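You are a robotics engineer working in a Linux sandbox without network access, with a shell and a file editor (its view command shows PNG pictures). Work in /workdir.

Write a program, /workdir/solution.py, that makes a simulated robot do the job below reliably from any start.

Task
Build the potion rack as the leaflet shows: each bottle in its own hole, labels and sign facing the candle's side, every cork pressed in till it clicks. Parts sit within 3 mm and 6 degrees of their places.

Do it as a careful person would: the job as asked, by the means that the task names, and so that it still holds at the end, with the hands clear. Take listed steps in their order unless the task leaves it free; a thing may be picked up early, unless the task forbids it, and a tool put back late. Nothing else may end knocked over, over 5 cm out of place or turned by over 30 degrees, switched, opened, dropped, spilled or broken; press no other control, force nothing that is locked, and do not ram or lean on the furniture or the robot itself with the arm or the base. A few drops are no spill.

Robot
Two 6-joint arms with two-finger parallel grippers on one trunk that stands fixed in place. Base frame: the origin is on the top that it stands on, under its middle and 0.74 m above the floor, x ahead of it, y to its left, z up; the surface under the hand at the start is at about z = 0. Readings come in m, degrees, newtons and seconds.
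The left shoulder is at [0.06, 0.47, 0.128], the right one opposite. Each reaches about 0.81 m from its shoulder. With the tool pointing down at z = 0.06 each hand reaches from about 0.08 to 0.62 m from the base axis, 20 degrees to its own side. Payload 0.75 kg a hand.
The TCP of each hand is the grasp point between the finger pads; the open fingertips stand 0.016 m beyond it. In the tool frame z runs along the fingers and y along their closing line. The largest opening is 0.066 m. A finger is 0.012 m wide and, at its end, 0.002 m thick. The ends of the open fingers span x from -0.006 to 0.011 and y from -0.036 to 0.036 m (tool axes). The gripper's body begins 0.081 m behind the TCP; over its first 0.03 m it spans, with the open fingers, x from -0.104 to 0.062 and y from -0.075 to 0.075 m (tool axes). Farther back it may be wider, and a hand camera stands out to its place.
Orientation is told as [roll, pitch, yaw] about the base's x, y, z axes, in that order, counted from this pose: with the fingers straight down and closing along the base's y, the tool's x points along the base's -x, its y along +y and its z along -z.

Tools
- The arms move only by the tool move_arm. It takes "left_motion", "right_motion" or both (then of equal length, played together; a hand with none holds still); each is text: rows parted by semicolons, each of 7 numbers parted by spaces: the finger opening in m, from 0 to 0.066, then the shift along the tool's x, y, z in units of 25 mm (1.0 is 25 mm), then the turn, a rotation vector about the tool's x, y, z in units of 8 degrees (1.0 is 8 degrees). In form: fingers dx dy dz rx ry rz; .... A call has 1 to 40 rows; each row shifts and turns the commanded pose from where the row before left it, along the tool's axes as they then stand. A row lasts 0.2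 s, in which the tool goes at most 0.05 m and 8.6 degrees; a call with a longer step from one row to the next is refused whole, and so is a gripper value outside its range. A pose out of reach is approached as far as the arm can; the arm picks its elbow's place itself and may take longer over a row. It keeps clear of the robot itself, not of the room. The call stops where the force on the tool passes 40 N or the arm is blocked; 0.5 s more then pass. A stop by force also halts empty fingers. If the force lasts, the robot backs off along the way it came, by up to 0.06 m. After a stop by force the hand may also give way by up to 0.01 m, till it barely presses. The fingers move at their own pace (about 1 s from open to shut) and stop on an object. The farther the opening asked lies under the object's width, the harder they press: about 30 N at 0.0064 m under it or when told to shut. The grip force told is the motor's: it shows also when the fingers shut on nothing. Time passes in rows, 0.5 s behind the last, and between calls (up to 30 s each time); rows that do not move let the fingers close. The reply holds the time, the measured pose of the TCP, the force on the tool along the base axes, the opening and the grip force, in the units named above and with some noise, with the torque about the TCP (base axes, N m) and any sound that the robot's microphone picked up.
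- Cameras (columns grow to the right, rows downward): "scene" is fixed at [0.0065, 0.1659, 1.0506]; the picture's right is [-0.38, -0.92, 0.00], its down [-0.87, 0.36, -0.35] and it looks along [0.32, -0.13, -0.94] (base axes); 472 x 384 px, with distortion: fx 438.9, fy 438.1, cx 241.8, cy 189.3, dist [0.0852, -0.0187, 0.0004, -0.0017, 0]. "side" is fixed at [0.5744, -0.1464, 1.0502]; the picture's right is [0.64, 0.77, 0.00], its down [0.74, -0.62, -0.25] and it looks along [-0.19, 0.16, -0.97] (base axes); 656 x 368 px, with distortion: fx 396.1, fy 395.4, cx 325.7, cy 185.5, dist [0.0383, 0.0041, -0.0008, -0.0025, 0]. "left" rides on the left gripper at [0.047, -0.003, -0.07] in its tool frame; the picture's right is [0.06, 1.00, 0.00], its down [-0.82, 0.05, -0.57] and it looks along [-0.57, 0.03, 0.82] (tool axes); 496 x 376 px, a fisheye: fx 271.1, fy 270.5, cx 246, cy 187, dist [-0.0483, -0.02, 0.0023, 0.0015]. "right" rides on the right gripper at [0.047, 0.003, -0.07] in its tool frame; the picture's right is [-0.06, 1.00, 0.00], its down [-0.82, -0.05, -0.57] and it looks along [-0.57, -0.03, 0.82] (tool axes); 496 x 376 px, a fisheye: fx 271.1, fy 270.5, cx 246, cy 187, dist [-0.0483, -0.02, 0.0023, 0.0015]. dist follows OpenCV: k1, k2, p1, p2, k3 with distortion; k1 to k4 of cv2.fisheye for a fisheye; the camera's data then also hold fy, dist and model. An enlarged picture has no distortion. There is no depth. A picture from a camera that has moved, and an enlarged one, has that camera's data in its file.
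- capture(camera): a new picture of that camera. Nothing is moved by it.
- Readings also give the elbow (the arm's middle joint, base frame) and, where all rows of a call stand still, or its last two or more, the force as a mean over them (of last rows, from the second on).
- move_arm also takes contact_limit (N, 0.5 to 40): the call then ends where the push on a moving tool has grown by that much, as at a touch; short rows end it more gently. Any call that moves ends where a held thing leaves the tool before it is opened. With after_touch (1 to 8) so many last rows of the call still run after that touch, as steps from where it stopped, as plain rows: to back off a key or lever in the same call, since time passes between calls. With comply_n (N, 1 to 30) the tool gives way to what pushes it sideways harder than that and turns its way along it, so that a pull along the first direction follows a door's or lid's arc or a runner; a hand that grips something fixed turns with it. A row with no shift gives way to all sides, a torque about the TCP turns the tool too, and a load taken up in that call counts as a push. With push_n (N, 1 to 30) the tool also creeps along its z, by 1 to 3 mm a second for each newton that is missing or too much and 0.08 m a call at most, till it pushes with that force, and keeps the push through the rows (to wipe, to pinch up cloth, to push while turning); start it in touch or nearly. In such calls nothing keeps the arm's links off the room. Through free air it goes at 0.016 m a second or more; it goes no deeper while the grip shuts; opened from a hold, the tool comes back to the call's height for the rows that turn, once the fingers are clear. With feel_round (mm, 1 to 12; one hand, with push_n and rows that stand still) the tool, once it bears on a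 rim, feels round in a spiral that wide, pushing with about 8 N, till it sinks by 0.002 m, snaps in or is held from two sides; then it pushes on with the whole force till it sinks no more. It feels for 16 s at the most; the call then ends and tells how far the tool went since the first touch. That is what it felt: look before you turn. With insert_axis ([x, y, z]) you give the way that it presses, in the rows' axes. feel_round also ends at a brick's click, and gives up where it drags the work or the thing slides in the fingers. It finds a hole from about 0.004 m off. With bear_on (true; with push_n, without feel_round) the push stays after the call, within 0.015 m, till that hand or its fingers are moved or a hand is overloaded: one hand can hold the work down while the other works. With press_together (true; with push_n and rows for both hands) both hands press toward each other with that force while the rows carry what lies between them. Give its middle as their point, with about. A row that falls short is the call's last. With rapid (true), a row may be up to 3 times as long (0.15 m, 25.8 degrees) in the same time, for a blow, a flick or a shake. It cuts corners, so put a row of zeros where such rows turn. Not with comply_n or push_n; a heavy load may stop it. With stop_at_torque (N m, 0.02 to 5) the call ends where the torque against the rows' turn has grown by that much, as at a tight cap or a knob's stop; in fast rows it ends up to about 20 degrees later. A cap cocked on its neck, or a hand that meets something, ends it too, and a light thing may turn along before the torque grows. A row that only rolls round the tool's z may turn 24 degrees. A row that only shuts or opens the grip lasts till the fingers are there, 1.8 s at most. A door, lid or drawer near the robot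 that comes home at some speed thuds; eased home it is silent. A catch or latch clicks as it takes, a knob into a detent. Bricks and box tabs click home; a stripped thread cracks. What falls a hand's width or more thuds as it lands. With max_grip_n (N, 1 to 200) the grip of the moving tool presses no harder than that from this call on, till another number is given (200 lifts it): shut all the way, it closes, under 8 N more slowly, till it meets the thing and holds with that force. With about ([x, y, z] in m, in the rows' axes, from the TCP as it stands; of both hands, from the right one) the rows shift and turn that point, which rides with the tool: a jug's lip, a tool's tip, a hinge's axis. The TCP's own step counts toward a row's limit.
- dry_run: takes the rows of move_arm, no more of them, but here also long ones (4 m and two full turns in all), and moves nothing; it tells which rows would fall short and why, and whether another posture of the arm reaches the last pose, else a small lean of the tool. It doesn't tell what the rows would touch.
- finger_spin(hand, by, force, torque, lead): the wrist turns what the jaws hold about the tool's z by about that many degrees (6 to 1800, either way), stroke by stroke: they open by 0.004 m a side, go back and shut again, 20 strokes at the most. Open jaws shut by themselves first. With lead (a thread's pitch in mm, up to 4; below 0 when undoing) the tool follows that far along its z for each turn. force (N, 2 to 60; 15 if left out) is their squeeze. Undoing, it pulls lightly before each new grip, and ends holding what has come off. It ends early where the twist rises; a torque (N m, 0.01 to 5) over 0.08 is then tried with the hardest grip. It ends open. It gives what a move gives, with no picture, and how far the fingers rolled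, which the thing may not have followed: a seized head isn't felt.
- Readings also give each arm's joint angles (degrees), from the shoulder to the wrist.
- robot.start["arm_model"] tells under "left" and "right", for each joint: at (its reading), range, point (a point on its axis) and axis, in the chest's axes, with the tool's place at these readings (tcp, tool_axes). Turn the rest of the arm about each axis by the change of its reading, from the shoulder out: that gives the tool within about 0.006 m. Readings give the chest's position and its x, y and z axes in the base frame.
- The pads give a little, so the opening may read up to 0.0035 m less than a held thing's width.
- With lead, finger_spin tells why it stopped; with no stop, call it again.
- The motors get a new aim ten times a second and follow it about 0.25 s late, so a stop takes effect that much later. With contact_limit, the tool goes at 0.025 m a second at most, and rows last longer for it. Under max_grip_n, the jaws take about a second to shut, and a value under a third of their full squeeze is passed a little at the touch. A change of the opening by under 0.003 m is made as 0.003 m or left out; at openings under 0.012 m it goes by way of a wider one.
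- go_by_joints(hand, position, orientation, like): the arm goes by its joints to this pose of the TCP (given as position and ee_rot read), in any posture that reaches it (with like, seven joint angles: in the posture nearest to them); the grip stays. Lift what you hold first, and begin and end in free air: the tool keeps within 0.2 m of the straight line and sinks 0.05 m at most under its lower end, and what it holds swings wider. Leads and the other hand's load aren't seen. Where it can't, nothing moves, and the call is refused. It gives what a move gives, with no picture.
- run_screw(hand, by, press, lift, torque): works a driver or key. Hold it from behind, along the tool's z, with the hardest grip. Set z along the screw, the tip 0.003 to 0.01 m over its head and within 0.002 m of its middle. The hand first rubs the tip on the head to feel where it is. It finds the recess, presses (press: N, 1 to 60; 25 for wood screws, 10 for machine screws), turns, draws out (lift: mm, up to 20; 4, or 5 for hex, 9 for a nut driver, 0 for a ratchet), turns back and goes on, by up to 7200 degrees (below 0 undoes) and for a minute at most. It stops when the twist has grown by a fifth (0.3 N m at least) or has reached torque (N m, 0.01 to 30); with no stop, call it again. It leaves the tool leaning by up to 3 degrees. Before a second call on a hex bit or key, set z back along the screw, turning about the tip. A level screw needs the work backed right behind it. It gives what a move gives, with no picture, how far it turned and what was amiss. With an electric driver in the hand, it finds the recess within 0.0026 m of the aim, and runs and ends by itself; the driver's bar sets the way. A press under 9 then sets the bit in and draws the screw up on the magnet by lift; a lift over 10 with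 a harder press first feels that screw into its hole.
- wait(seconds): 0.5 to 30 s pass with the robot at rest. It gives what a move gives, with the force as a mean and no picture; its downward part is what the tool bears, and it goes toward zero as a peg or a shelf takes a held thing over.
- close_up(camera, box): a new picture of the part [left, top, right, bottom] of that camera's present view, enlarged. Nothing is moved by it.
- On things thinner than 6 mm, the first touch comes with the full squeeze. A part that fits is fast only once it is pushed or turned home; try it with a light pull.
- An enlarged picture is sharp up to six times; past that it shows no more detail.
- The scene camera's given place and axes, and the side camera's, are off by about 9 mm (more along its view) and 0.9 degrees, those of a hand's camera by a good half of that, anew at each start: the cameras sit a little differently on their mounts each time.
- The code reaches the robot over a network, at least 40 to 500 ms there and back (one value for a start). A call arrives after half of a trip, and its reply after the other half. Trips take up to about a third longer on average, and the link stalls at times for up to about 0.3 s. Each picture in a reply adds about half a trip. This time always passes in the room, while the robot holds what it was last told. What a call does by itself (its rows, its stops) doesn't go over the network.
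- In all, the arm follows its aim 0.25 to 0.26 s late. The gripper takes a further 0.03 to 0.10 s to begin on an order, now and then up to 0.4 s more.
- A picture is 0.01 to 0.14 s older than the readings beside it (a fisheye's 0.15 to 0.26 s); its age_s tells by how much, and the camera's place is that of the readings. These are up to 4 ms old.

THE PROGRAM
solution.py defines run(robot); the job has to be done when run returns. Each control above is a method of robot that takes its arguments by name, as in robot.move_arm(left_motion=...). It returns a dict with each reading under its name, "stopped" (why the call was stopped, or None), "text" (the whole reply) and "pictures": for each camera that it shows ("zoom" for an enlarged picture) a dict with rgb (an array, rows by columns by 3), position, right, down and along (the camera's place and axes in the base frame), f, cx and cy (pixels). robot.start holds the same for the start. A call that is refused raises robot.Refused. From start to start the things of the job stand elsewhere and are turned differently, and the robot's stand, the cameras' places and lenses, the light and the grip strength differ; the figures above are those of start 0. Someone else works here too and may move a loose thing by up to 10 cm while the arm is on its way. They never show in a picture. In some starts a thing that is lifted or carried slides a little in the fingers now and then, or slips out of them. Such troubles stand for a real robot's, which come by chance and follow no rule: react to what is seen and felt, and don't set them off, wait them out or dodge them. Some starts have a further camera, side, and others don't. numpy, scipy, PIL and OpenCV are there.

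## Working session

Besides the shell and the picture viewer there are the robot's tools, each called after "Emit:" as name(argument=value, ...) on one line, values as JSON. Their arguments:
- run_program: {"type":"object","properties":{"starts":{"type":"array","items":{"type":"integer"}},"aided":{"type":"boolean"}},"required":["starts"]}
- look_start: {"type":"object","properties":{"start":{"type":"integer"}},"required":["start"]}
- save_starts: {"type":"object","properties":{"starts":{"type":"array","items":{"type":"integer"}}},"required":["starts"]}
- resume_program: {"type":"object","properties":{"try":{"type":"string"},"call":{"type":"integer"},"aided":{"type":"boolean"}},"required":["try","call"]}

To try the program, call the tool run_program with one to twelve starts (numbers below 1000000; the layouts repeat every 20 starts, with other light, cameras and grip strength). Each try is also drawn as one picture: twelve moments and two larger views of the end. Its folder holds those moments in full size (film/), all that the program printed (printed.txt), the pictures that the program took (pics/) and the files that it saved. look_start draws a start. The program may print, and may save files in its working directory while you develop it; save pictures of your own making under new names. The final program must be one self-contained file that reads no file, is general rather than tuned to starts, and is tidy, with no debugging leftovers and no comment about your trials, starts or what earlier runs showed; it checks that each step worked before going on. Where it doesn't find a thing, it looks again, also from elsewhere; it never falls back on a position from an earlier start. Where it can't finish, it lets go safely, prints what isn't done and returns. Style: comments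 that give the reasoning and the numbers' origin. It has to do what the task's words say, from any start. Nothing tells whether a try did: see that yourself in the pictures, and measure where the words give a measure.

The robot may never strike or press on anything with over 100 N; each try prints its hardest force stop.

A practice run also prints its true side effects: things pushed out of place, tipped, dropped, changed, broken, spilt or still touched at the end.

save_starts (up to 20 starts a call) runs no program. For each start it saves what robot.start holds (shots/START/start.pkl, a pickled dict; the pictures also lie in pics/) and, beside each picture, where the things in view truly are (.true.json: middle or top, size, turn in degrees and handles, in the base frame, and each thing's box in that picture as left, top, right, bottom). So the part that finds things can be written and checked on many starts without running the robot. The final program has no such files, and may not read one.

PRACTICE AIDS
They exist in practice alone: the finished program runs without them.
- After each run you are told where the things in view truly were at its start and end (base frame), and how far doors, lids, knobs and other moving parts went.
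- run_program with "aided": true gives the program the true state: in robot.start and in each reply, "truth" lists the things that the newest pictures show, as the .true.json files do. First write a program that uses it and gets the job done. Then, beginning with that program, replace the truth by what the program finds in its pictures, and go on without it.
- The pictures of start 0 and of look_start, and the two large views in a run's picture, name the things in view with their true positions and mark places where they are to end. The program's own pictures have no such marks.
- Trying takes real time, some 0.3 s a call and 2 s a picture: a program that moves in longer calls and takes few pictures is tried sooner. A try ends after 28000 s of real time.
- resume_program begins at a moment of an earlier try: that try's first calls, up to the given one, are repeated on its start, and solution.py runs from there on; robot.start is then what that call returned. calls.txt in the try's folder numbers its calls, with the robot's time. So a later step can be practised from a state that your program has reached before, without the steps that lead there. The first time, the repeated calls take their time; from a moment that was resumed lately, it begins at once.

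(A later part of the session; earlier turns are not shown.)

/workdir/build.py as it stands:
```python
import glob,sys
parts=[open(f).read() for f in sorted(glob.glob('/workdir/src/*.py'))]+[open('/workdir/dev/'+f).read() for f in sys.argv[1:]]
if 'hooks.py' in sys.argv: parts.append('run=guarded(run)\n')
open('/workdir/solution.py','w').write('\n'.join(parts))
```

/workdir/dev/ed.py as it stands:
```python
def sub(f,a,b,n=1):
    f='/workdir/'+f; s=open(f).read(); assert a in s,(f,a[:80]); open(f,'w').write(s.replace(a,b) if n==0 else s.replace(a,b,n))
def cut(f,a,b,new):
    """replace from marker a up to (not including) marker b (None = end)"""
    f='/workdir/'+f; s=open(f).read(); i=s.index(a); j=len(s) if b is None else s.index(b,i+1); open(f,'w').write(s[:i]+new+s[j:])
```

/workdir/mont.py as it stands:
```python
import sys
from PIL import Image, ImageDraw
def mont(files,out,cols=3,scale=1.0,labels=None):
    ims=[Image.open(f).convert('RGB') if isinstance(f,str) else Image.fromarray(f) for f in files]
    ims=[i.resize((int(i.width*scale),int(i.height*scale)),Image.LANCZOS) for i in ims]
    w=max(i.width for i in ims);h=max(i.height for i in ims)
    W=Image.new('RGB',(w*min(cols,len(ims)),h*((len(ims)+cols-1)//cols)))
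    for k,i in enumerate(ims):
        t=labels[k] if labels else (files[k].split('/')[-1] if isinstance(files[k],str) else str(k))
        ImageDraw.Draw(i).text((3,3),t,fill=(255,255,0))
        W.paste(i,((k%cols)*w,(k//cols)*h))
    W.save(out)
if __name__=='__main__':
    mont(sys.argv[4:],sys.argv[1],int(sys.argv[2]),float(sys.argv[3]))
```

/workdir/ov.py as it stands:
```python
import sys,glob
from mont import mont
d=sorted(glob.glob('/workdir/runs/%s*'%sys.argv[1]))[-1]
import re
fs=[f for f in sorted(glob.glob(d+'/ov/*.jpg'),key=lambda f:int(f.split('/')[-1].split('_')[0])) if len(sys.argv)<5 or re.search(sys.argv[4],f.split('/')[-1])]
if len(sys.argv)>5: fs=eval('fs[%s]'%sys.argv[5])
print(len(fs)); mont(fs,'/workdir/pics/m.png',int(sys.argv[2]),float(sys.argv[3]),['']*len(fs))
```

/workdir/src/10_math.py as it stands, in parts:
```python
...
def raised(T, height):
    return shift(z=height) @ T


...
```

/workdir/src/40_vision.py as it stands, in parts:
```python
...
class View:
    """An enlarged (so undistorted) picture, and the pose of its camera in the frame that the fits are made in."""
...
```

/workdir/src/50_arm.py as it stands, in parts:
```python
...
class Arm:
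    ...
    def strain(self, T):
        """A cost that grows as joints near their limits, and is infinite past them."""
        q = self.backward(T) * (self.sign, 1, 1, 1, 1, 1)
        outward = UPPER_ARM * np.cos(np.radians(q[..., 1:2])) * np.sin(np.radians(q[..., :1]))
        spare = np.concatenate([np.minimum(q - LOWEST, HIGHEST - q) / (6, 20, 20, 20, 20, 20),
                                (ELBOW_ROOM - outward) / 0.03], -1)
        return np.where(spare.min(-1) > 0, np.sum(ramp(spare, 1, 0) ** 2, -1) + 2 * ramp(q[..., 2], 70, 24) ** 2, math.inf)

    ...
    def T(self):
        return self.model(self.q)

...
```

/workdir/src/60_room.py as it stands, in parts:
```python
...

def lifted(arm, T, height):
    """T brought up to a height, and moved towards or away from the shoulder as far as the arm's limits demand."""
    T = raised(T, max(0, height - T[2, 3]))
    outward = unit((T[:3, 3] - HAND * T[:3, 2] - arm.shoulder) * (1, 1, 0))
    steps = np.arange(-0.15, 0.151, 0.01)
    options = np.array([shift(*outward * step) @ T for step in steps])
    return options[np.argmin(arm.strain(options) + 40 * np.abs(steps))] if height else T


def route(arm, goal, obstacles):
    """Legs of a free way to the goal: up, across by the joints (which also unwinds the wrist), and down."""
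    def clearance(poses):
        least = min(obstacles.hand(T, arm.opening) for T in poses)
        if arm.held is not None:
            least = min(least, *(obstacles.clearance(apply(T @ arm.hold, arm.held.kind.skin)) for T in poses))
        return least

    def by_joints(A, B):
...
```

Emit:
run_program(starts=[4,12,16,19], aided=true)

```text
start 4: the program ran to its end; ended at 222 s after 101 calls; force stops 0; side effects: none; picture: runs/037_start4/film.png
truly, at the start (base frame, m): rack end middle [0.46, 0.225, 0.069], turned -90.0 degrees; rack end middle [0.46, -0.355, 0.069], turned -90.0 degrees; holed shelf middle [0.237, -0.065, 0.018], turned -90.0 degrees; potion bottle middle [0.236, 0.254, 0.041], turned -106.0 degrees; potion bottle middle [0.295, -0.388, 0.041], turned -84.0 degrees; potion bottle middle [0.314, 0.29, 0.036], turned 29.0 degrees; potion bottle middle [0.231, -0.435, 0.015], turned -136.0 degrees; potions sign middle [0.47, -0.065, 0.027], turned -90.0 degrees; resin candle middle [0.339, -0.305, 0.038], turned 24.0 degrees; cork stopper middle [0.419, 0.298, 0.01], turned 130.0 degrees; cork stopper middle [0.398, -0.366, 0.018], turned 96.0 degrees; cork stopper middle [0.572, 0.226, 0.01], turned 41.0 degrees; cork stopper middle [0.334, -0.223, 0.018], turned -139.0 degrees; potion rack plinth middle [0.335, -0.065, 0.015], turned -90.0 degrees; potion project board middle [0.355, -0.065, 0.008], turned -90.0 degrees; potion leaflet middle [0.616, -0.065, 0.133], turned -90.0 degrees
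truly, at the end (base frame, m): rack end middle [0.46, 0.225, 0.069], turned -90.0 degrees; rack end middle [0.46, -0.355, 0.069], turned -90.0 degrees; holed shelf middle [0.237, -0.065, 0.018], turned -90.0 degrees; potion bottle middle [0.236, 0.254, 0.041], turned -106.0 degrees; potion bottle middle [0.295, -0.388, 0.041], turned -84.0 degrees; potion bottle middle [0.314, 0.29, 0.036], turned 29.0 degrees; potion bottle middle [0.231, -0.435, 0.015], turned -136.0 degrees; potions sign middle [0.47, -0.065, 0.027], turned -90.0 degrees; resin candle middle [0.339, -0.305, 0.038], turned 24.0 degrees; cork stopper middle [0.419, 0.298, 0.01], turned 130.0 degrees; cork stopper middle [0.398, -0.366, 0.018], turned 96.0 degrees; cork stopper middle [0.572, 0.226, 0.01], turned 41.0 degrees; cork stopper middle [0.334, -0.223, 0.018], turned -139.0 degrees; cotton napkin middle [0.354, -0.538, 0.023], its own corners [[0.36, -0.548, 0.001], [0.314, -0.634, 0.001], [0.379, -0.564, 0.001], [0.401, -0.416, 0.001]], 21% lying open; purple t-shirt middle [0.333, 0.429, 0.032], its own corners (two of the hem, then the upper outer ends) [[0.254, 0.425, 0.001], [0.326, 0.433, 0.001], [0.382, 0.331, 0.001], [0.278, 0.506, 0.001]], the middle of its top edge [0.417, 0.407, 0.005], 20% lying open; potion rack plinth middle [0.335, -0.065, 0.015], turned -90.0 degrees
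P err [ 0.    0.   -0.38  1.19 -0.23  0.  ] t 54.78985834121704
no vantage 0.14 0.11
9 77.62775254249573

start 12: the program ran to its end; ended at 77 s after 32 calls; force stops 0; side effects: none; picture: runs/037_start12/film.png
truly, at the start (base frame, m): rack end middle [0.41, 0.225, 0.069], turned -90.0 degrees; rack end middle [0.41, -0.355, 0.069], turned -90.0 degrees; holed shelf middle [0.187, -0.065, 0.018], turned -90.0 degrees; potion bottle middle [0.223, 0.308, 0.015], turned -36.0 degrees; potion bottle middle [0.208, -0.28, 0.041], turned -76.0 degrees; potion bottle middle [0.299, 0.322, 0.016], turned -102.0 degrees; potion bottle middle [0.166, -0.379, 0.041], turned 172.0 degrees; potions sign middle [0.42, -0.065, 0.027], turned -90.0 degrees; resin candle middle [0.357, -0.247, 0.038], turned -117.0 degrees; cork stopper middle [0.404, 0.2, 0.018], turned -92.0 degrees; cork stopper middle [0.345, -0.307, 0.018], turned -164.0 degrees; cork stopper middle [0.304, 0.094, 0.018], turned -103.0 degrees; cork stopper middle [0.171, -0.228, 0.018], turned 27.0 degrees; cotton napkin middle [0.304, -0.538, 0.023], its own corners [[0.31, -0.548, 0.001], [0.264, -0.635, 0.001], [0.329, -0.564, 0.001], [0.351, -0.416, 0.001]], 21% lying open; purple t-shirt middle [0.283, 0.43, 0.031], its own corners (two of the hem, then the upper outer ends) [[0.204, 0.425, 0.001], [0.276, 0.433, 0.001], [0.333, 0.332, 0.001], [0.228, 0.506, 0.001]], the middle of its top edge [0.367, 0.407, 0.005], 20% lying open; potion rack plinth middle [0.285, -0.065, 0.015], turned -90.0 degrees
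truly, at the end (base frame, m): rack end middle [0.41, 0.225, 0.069], turned -90.0 degrees; rack end middle [0.41, -0.355, 0.069], turned -90.0 degrees; holed shelf middle [0.187, -0.065, 0.018], turned -90.0 degrees; potion bottle middle [0.223, 0.308, 0.015], turned -36.0 degrees; potion bottle middle [0.208, -0.28, 0.041], turned -76.0 degrees; potion bottle middle [0.299, 0.322, 0.016], turned -102.0 degrees; potion bottle middle [0.166, -0.379, 0.041], turned 172.0 degrees; potions sign middle [0.42, -0.065, 0.027], turned -90.0 degrees; resin candle middle [0.357, -0.247, 0.038], turned -117.0 degrees; cork stopper middle [0.404, 0.2, 0.018], turned -92.0 degrees; cork stopper middle [0.345, -0.307, 0.018], turned -164.0 degrees; cork stopper middle [0.304, 0.094, 0.018], turned -103.0 degrees; cork stopper middle [0.171, -0.228, 0.018], turned 27.0 degrees; purple t-shirt middle [0.283, 0.43, 0.031], its own corners (two of the hem, then the upper outer ends) [[0.204, 0.425, 0.001], [0.276, 0.433, 0.001], [0.333, 0.332, 0.001], [0.228, 0.506, 0.001]], the middle of its top edge [0.367, 0.407, 0.005], 20% lying open; cotton napkin middle [0.304, -0.538, 0.023], its own corners [[0.31, -0.548, 0.001], [0.264, -0.635, 0.001], [0.329, -0.564, 0.001], [0.351, -0.416, 0.001]], 21% lying open; potion rack plinth middle [0.285, -0.065, 0.015], turned -90.0 degrees
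CRASH Failure('no free way for the left hand') [('find_kit', 1107), ('travel', 1063), ('go', 1066), ('route', 960)]

start 16: the program ran to its end; ended at 260 s after 104 calls; force stops 0; side effects: none; picture: runs/037_start16/film.png
truly, at the start (base frame, m): rack end middle [0.46, 0.275, 0.069], turned -90.0 degrees; rack end middle [0.46, -0.305, 0.069], turned -90.0 degrees; holed shelf middle [0.237, -0.015, 0.018], turned -90.0 degrees; potion bottle middle [0.283, 0.253, 0.041], turned 16.0 degrees; potion bottle middle [0.418, -0.256, 0.041], turned -20.0 degrees; potion bottle middle [0.541, 0.271, 0.033], turned 88.0 degrees; potion bottle middle [0.246, -0.391, 0.033], turned -10.0 degrees; potions sign middle [0.47, -0.015, 0.027], turned -90.0 degrees; resin candle middle [0.285, -0.205, 0.038], turned 3.0 degrees; cork stopper middle [0.351, 0.354, 0.01], turned -100.0 degrees; cork stopper middle [0.197, -0.332, 0.018], turned -117.0 degrees; cork stopper middle [0.452, 0.241, 0.018], turned 100.0 degrees; cork stopper middle [0.497, -0.382, 0.01], turned 94.0 degrees; potion rack plinth middle [0.335, -0.015, 0.015], turned -90.0 degrees; potion project board middle [0.355, -0.015, 0.008], turned -90.0 degrees; potion leaflet middle [0.616, -0.015, 0.133], turned -90.0 degrees
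truly, at the end (base frame, m): rack end middle [0.46, 0.275, 0.069], turned -90.0 degrees; rack end middle [0.46, -0.305, 0.069], turned -90.0 degrees; holed shelf middle [0.237, -0.015, 0.018], turned -90.0 degrees; potion bottle middle [0.283, 0.253, 0.041], turned 16.0 degrees; potion bottle middle [0.418, -0.256, 0.041], turned -20.0 degrees; potion bottle middle [0.541, 0.271, 0.033], turned 88.0 degrees; potion bottle middle [0.246, -0.391, 0.033], turned -10.0 degrees; potions sign middle [0.47, -0.015, 0.027], turned -90.0 degrees; resin candle middle [0.285, -0.205, 0.038], turned 3.0 degrees; cork stopper middle [0.351, 0.354, 0.01], turned -100.0 degrees; cork stopper middle [0.197, -0.332, 0.018], turned -117.0 degrees; cork stopper middle [0.452, 0.241, 0.018], turned 100.0 degrees; cork stopper middle [0.497, -0.382, 0.01], turned 94.0 degrees; cotton napkin middle [0.354, -0.488, 0.023], its own corners [[0.36, -0.498, 0.001], [0.314, -0.585, 0.001], [0.379, -0.514, 0.001], [0.401, -0.366, 0.001]], 21% lying open; purple t-shirt middle [0.333, 0.479, 0.032], its own corners (two of the hem, then the upper outer ends) [[0.254, 0.475, 0.001], [0.326, 0.483, 0.001], [0.382, 0.381, 0.001], [0.278, 0.556, 0.001]], the middle of its top edge [0.417, 0.457, 0.005], 20% lying open; potion rack plinth middle [0.335, -0.015, 0.015], turned -90.0 degrees
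P err [ 0.    0.   -0.16  3.87  0.74  0.  ] t 58.44593334197998
9 84.51145029067993

start 19: the program ran to its end; ended at 79 s after 32 calls; force stops 0; side effects: none; picture: runs/037_start19/film.png
truly, at the start (base frame, m): rack end middle [0.41, 0.225, 0.069], turned -90.0 degrees; rack end middle [0.41, -0.355, 0.069], turned -90.0 degrees; holed shelf middle [0.187, -0.065, 0.018], turned -90.0 degrees; potion bottle middle [0.391, 0.31, 0.015], turned 128.0 degrees; potion bottle middle [0.293, -0.233, 0.041], turned -109.0 degrees; potion bottle middle [0.351, 0.245, 0.041], turned 12.0 degrees; potion bottle middle [0.264, -0.364, 0.041], turned -38.0 degrees; potions sign middle [0.42, -0.065, 0.027], turned -90.0 degrees; resin candle middle [0.361, -0.439, 0.01], turned -1.0 degrees; cork stopper middle [0.392, 0.174, 0.018], turned -105.0 degrees; cork stopper middle [0.372, -0.313, 0.018], turned 75.0 degrees; cork stopper middle [0.163, 0.121, 0.018], turned -112.0 degrees; cork stopper middle [0.245, -0.228, 0.018], turned 85.0 degrees; potion rack plinth middle [0.285, -0.065, 0.015], turned -90.0 degrees; potion project board middle [0.305, -0.065, 0.008], turned -90.0 degrees; potion leaflet middle [0.566, -0.065, 0.133], turned -90.0 degrees
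truly, at the end (base frame, m): rack end middle [0.41, 0.225, 0.069], turned -90.0 degrees; rack end middle [0.41, -0.355, 0.069], turned -90.0 degrees; holed shelf middle [0.187, -0.065, 0.018], turned -90.0 degrees; potion bottle middle [0.391, 0.31, 0.015], turned 128.0 degrees; potion bottle middle [0.293, -0.233, 0.041], turned -109.0 degrees; potion bottle middle [0.351, 0.245, 0.041], turned 12.0 degrees; potion bottle middle [0.264, -0.364, 0.041], turned -38.0 degrees; potions sign middle [0.42, -0.065, 0.027], turned -90.0 degrees; resin candle middle [0.361, -0.439, 0.01], turned -1.0 degrees; cork stopper middle [0.392, 0.174, 0.018], turned -105.0 degrees; cork stopper middle [0.372, -0.313, 0.018], turned 75.0 degrees; cork stopper middle [0.163, 0.121, 0.018], turned -112.0 degrees; cork stopper middle [0.245, -0.228, 0.018], turned 85.0 degrees; purple t-shirt middle [0.283, 0.43, 0.032], its own corners (two of the hem, then the upper outer ends) [[0.204, 0.425, 0.001], [0.276, 0.433, 0.001], [0.332, 0.331, 0.001], [0.228, 0.506, 0.001]], the middle of its top edge [0.367, 0.407, 0.005], 20% lying open; cotton napkin middle [0.304, -0.538, 0.022], its own corners [[0.31, -0.548, 0.001], [0.265, -0.635, 0.001], [0.329, -0.564, 0.001], [0.352, -0.416, 0.001]], 21% lying open; potion rack plinth middle [0.285, -0.065, 0.015], turned -90.0 degrees
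CRASH Failure('no free way for the left hand') [('find_kit', 1107), ('travel', 1063), ('go', 1066), ('route', 960)]
```

```bash
cd /workdir/dev && python - <<'EOF'
from ed import *
cut('src/60_room.py','def lifted(','def route(','''def lifted(arm, T, height):
    """T brought up to a height, and moved sideways as far as the arm's limits demand."""
    steps = np.array(list(itertools.product(np.arange(-15, 16) * 0.01, repeat=2)))
    options = np.tile(raised(T, max(0, height - T[2, 3])), (len(steps), 1, 1))
    options[:, :2, 3] += steps
    return options[np.argmin(arm.strain(options) + 30 * np.linalg.norm(steps, axis=1))] if height else T


''')
EOF
cat >> lib.py <<'EOF'
def unpk(t):
    v=View(*t[:4]); v.opening,v.mount,v.side=t[4:7]; return v
def loadsurvey(pat):
    d=pickle.load(open(sorted(glob.glob('/workdir/runs/%s/survey.pkl'%pat))[-1],'rb')); d['tiles']=[(p,unpk(t)) for p,t in d['tiles']]; d['zooms']=[(p,unpk(t)) for p,t in d['zooms']]; return d
def u8(v): return np.clip(v.rgb,0,255).astype('u1')
EOF
python - <<'EOF'
from lib import *
d=loadsurvey('*start4'); mont([u8(v) for p,v in d['tiles']],'/workdir/pics/m.png',4,.65)
EOF
cd ..; python build.py hooks.py e9.py
```

```text
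(no output)
```

View /workdir/pics/m.png

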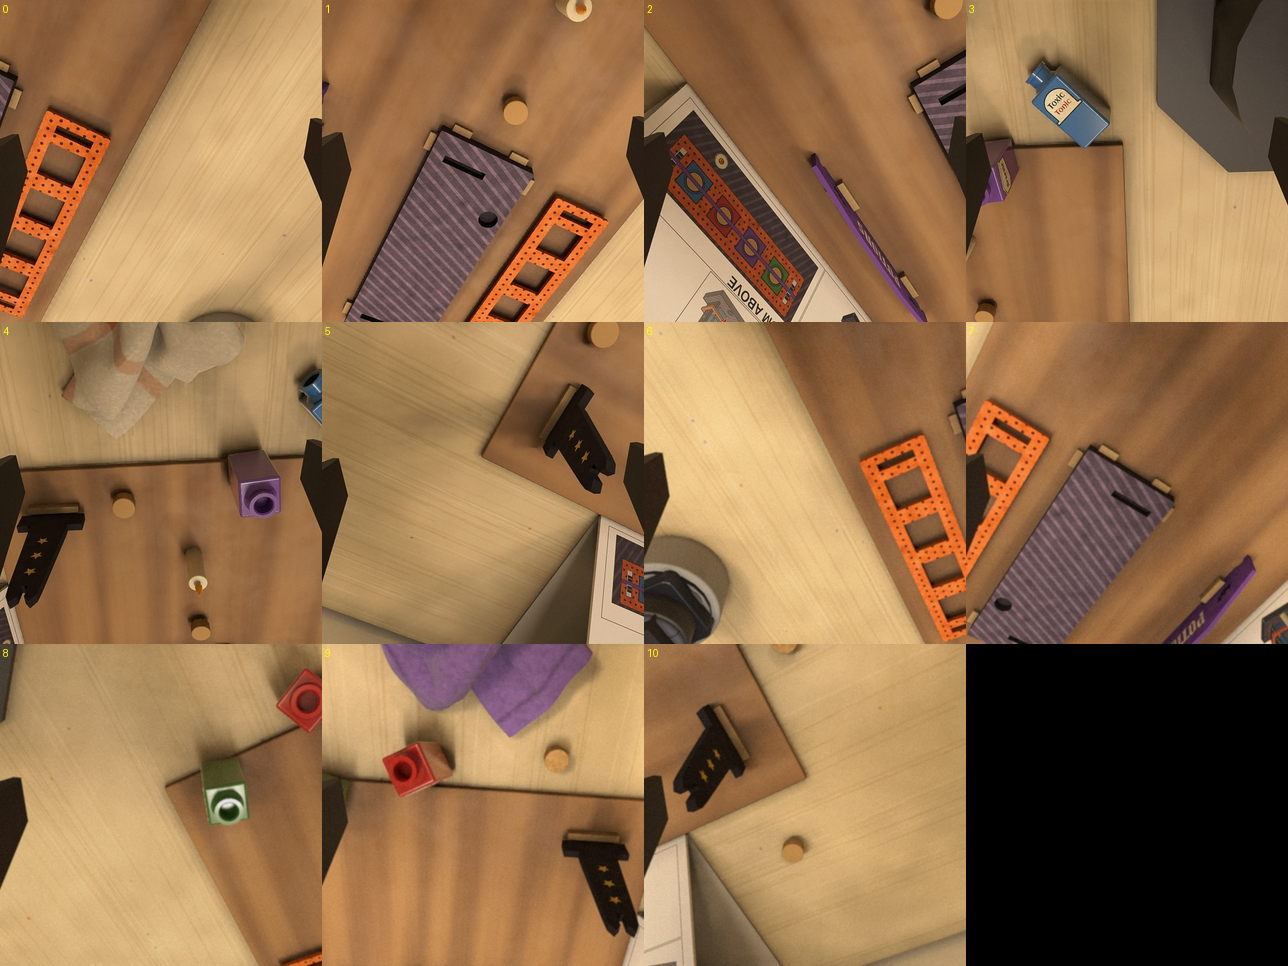

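Emit:
run_program(starts=[12,19], aided=true)

```text
start 12: the program ran to its end; ended at 237 s after 108 calls; force stops 0; side effects: none; picture: runs/038_start12/film.png
truly, at the start (base frame, m): rack end middle [0.41, 0.225, 0.069], turned -90.0 degrees; rack end middle [0.41, -0.355, 0.069], turned -90.0 degrees; holed shelf middle [0.187, -0.065, 0.018], turned -90.0 degrees; potion bottle middle [0.223, 0.308, 0.015], turned -36.0 degrees; potion bottle middle [0.208, -0.28, 0.041], turned -76.0 degrees; potion bottle middle [0.299, 0.322, 0.016], turned -102.0 degrees; potion bottle middle [0.166, -0.379, 0.041], turned 172.0 degrees; potions sign middle [0.42, -0.065, 0.027], turned -90.0 degrees; resin candle middle [0.357, -0.247, 0.038], turned -117.0 degrees; cork stopper middle [0.404, 0.2, 0.018], turned -92.0 degrees; cork stopper middle [0.345, -0.307, 0.018], turned -164.0 degrees; cork stopper middle [0.304, 0.094, 0.018], turned -103.0 degrees; cork stopper middle [0.171, -0.228, 0.018], turned 27.0 degrees; cotton napkin middle [0.304, -0.538, 0.023], its own corners [[0.31, -0.548, 0.001], [0.264, -0.635, 0.001], [0.329, -0.564, 0.001], [0.351, -0.416, 0.001]], 21% lying open; purple t-shirt middle [0.283, 0.43, 0.031], its own corners (two of the hem, then the upper outer ends) [[0.204, 0.425, 0.001], [0.276, 0.433, 0.001], [0.333, 0.332, 0.001], [0.228, 0.506, 0.001]], the middle of its top edge [0.367, 0.407, 0.005], 20% lying open; potion rack plinth middle [0.285, -0.065, 0.015], turned -90.0 degrees
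truly, at the end (base frame, m): rack end middle [0.41, 0.225, 0.069], turned -90.0 degrees; rack end middle [0.41, -0.355, 0.069], turned -90.0 degrees; holed shelf middle [0.187, -0.065, 0.018], turned -90.0 degrees; potion bottle middle [0.223, 0.308, 0.015], turned -36.0 degrees; potion bottle middle [0.208, -0.28, 0.041], turned -76.0 degrees; potion bottle middle [0.299, 0.322, 0.016], turned -102.0 degrees; potion bottle middle [0.166, -0.379, 0.041], turned 172.0 degrees; potions sign middle [0.42, -0.065, 0.027], turned -90.0 degrees; resin candle middle [0.357, -0.247, 0.038], turned -117.0 degrees; cork stopper middle [0.404, 0.2, 0.018], turned -92.0 degrees; cork stopper middle [0.345, -0.307, 0.018], turned -164.0 degrees; cork stopper middle [0.304, 0.094, 0.018], turned -103.0 degrees; cork stopper middle [0.171, -0.228, 0.018], turned 27.0 degrees; cotton napkin middle [0.304, -0.538, 0.023], its own corners [[0.31, -0.548, 0.001], [0.264, -0.635, 0.001], [0.329, -0.564, 0.001], [0.351, -0.416, 0.001]], 21% lying open; purple t-shirt middle [0.283, 0.43, 0.031], its own corners (two of the hem, then the upper outer ends) [[0.204, 0.425, 0.001], [0.276, 0.433, 0.001], [0.333, 0.332, 0.001], [0.228, 0.506, 0.001]], the middle of its top edge [0.367, 0.407, 0.005], 20% lying open; potion rack plinth middle [0.285, -0.065, 0.015], turned -90.0 degrees
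P err [ 0.    0.   -0.36  4.37 -1.72  0.  ] t 58.74019718170166
9 82.43454241752625

start 19: the program ran to its end; ended at 165 s after 66 calls; force stops 0; side effects: none; picture: runs/038_start19/film.png
truly, at the start (base frame, m): rack end middle [0.41, 0.225, 0.069], turned -90.0 degrees; rack end middle [0.41, -0.355, 0.069], turned -90.0 degrees; holed shelf middle [0.187, -0.065, 0.018], turned -90.0 degrees; potion bottle middle [0.391, 0.31, 0.015], turned 128.0 degrees; potion bottle middle [0.293, -0.233, 0.041], turned -109.0 degrees; potion bottle middle [0.351, 0.245, 0.041], turned 12.0 degrees; potion bottle middle [0.264, -0.364, 0.041], turned -38.0 degrees; potions sign middle [0.42, -0.065, 0.027], turned -90.0 degrees; resin candle middle [0.361, -0.439, 0.01], turned -1.0 degrees; cork stopper middle [0.392, 0.174, 0.018], turned -105.0 degrees; cork stopper middle [0.372, -0.313, 0.018], turned 75.0 degrees; cork stopper middle [0.163, 0.121, 0.018], turned -112.0 degrees; cork stopper middle [0.245, -0.228, 0.018], turned 85.0 degrees; potion rack plinth middle [0.285, -0.065, 0.015], turned -90.0 degrees; potion project board middle [0.305, -0.065, 0.008], turned -90.0 degrees; potion leaflet middle [0.566, -0.065, 0.133], turned -90.0 degrees
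truly, at the end (base frame, m): rack end middle [0.41, 0.225, 0.069], turned -90.0 degrees; rack end middle [0.41, -0.355, 0.069], turned -90.0 degrees; holed shelf middle [0.187, -0.065, 0.018], turned -90.0 degrees; potion bottle middle [0.391, 0.31, 0.015], turned 128.0 degrees; potion bottle middle [0.293, -0.233, 0.041], turned -109.0 degrees; potion bottle middle [0.351, 0.245, 0.041], turned 12.0 degrees; potion bottle middle [0.264, -0.364, 0.041], turned -38.0 degrees; potions sign middle [0.42, -0.065, 0.027], turned -90.0 degrees; resin candle middle [0.361, -0.439, 0.01], turned -1.0 degrees; cork stopper middle [0.392, 0.174, 0.018], turned -105.0 degrees; cork stopper middle [0.372, -0.313, 0.018], turned 75.0 degrees; cork stopper middle [0.163, 0.121, 0.018], turned -112.0 degrees; cork stopper middle [0.245, -0.228, 0.018], turned 85.0 degrees; potion rack plinth middle [0.285, -0.065, 0.015], turned -90.0 degrees; potion project board middle [0.305, -0.065, 0.008], turned -90.0 degrees; cotton napkin middle [0.304, -0.538, 0.022], its own corners [[0.31, -0.548, 0.001], [0.265, -0.635, 0.001], [0.329, -0.564, 0.001], [0.352, -0.416, 0.001]], 21% lying open
CRASH Failure('the left camera gives too few clear views of the kit') [('run', 1466), ('run', 1474), ('calibrate', 1150)]
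```

```bash
cd /workdir; grep -E "cal left|skip" runs/038_start19/log.txt | cut -c1-100; python ov.py 038_start19 4 0.6 '' ' -12:-8'
```

```text
   skip (0.09, 0.22, -130, -25, 0, 0.26)
   cal left False 0.69 9 [   7.06    0.88   58.97  906.46 -572.73   26.24]
   cal left True 0.99 142 [ 0.66 -0.39  0.62  4.84 -3.77 -4.9 ]
   cal left False 0.2 129 [ 0.65  3.5   1.2   1.08  3.67 -4.82]
   cal left True 0.99 245 [ 0.08 -0.16  0.1   0.09 -0.03 -0.16]
   cal left False 0.61 273 [-0.85  1.07  1.35 -7.42  1.12  3.69]
   cal left False 0.68 222 [-0.43  1.14  1.4  -9.29  5.05 -0.51]
   cal left False 0.55 230 [ -0.77   1.11   1.12 -10.3    1.62   2.07]
   cal left False 0.58 324 [ -1.02   1.39   0.72 -10.45   1.15   0.92]
   cal left False 0.63 316 [-0.71  1.28  0.91 -9.73  1.76  0.13]
   cal left False 0.35 177 [-0.62  0.72  0.97 -9.63  3.93  0.37]
   cal left False 0.82 144 [-1.04  1.24  0.99 -9.65 -0.37  4.04]
   cal left False 0.68 195 [-0.57 -0.94 -0.11 -0.22  2.06  1.53]
   cal left False 0.76 203 [ 0.18 -0.32  0.08 -1.43 -0.51  1.45]
   cal left False 0.5 194 [ 0.26 -0.16 -0.1   0.52  3.68 -0.67]
4
```

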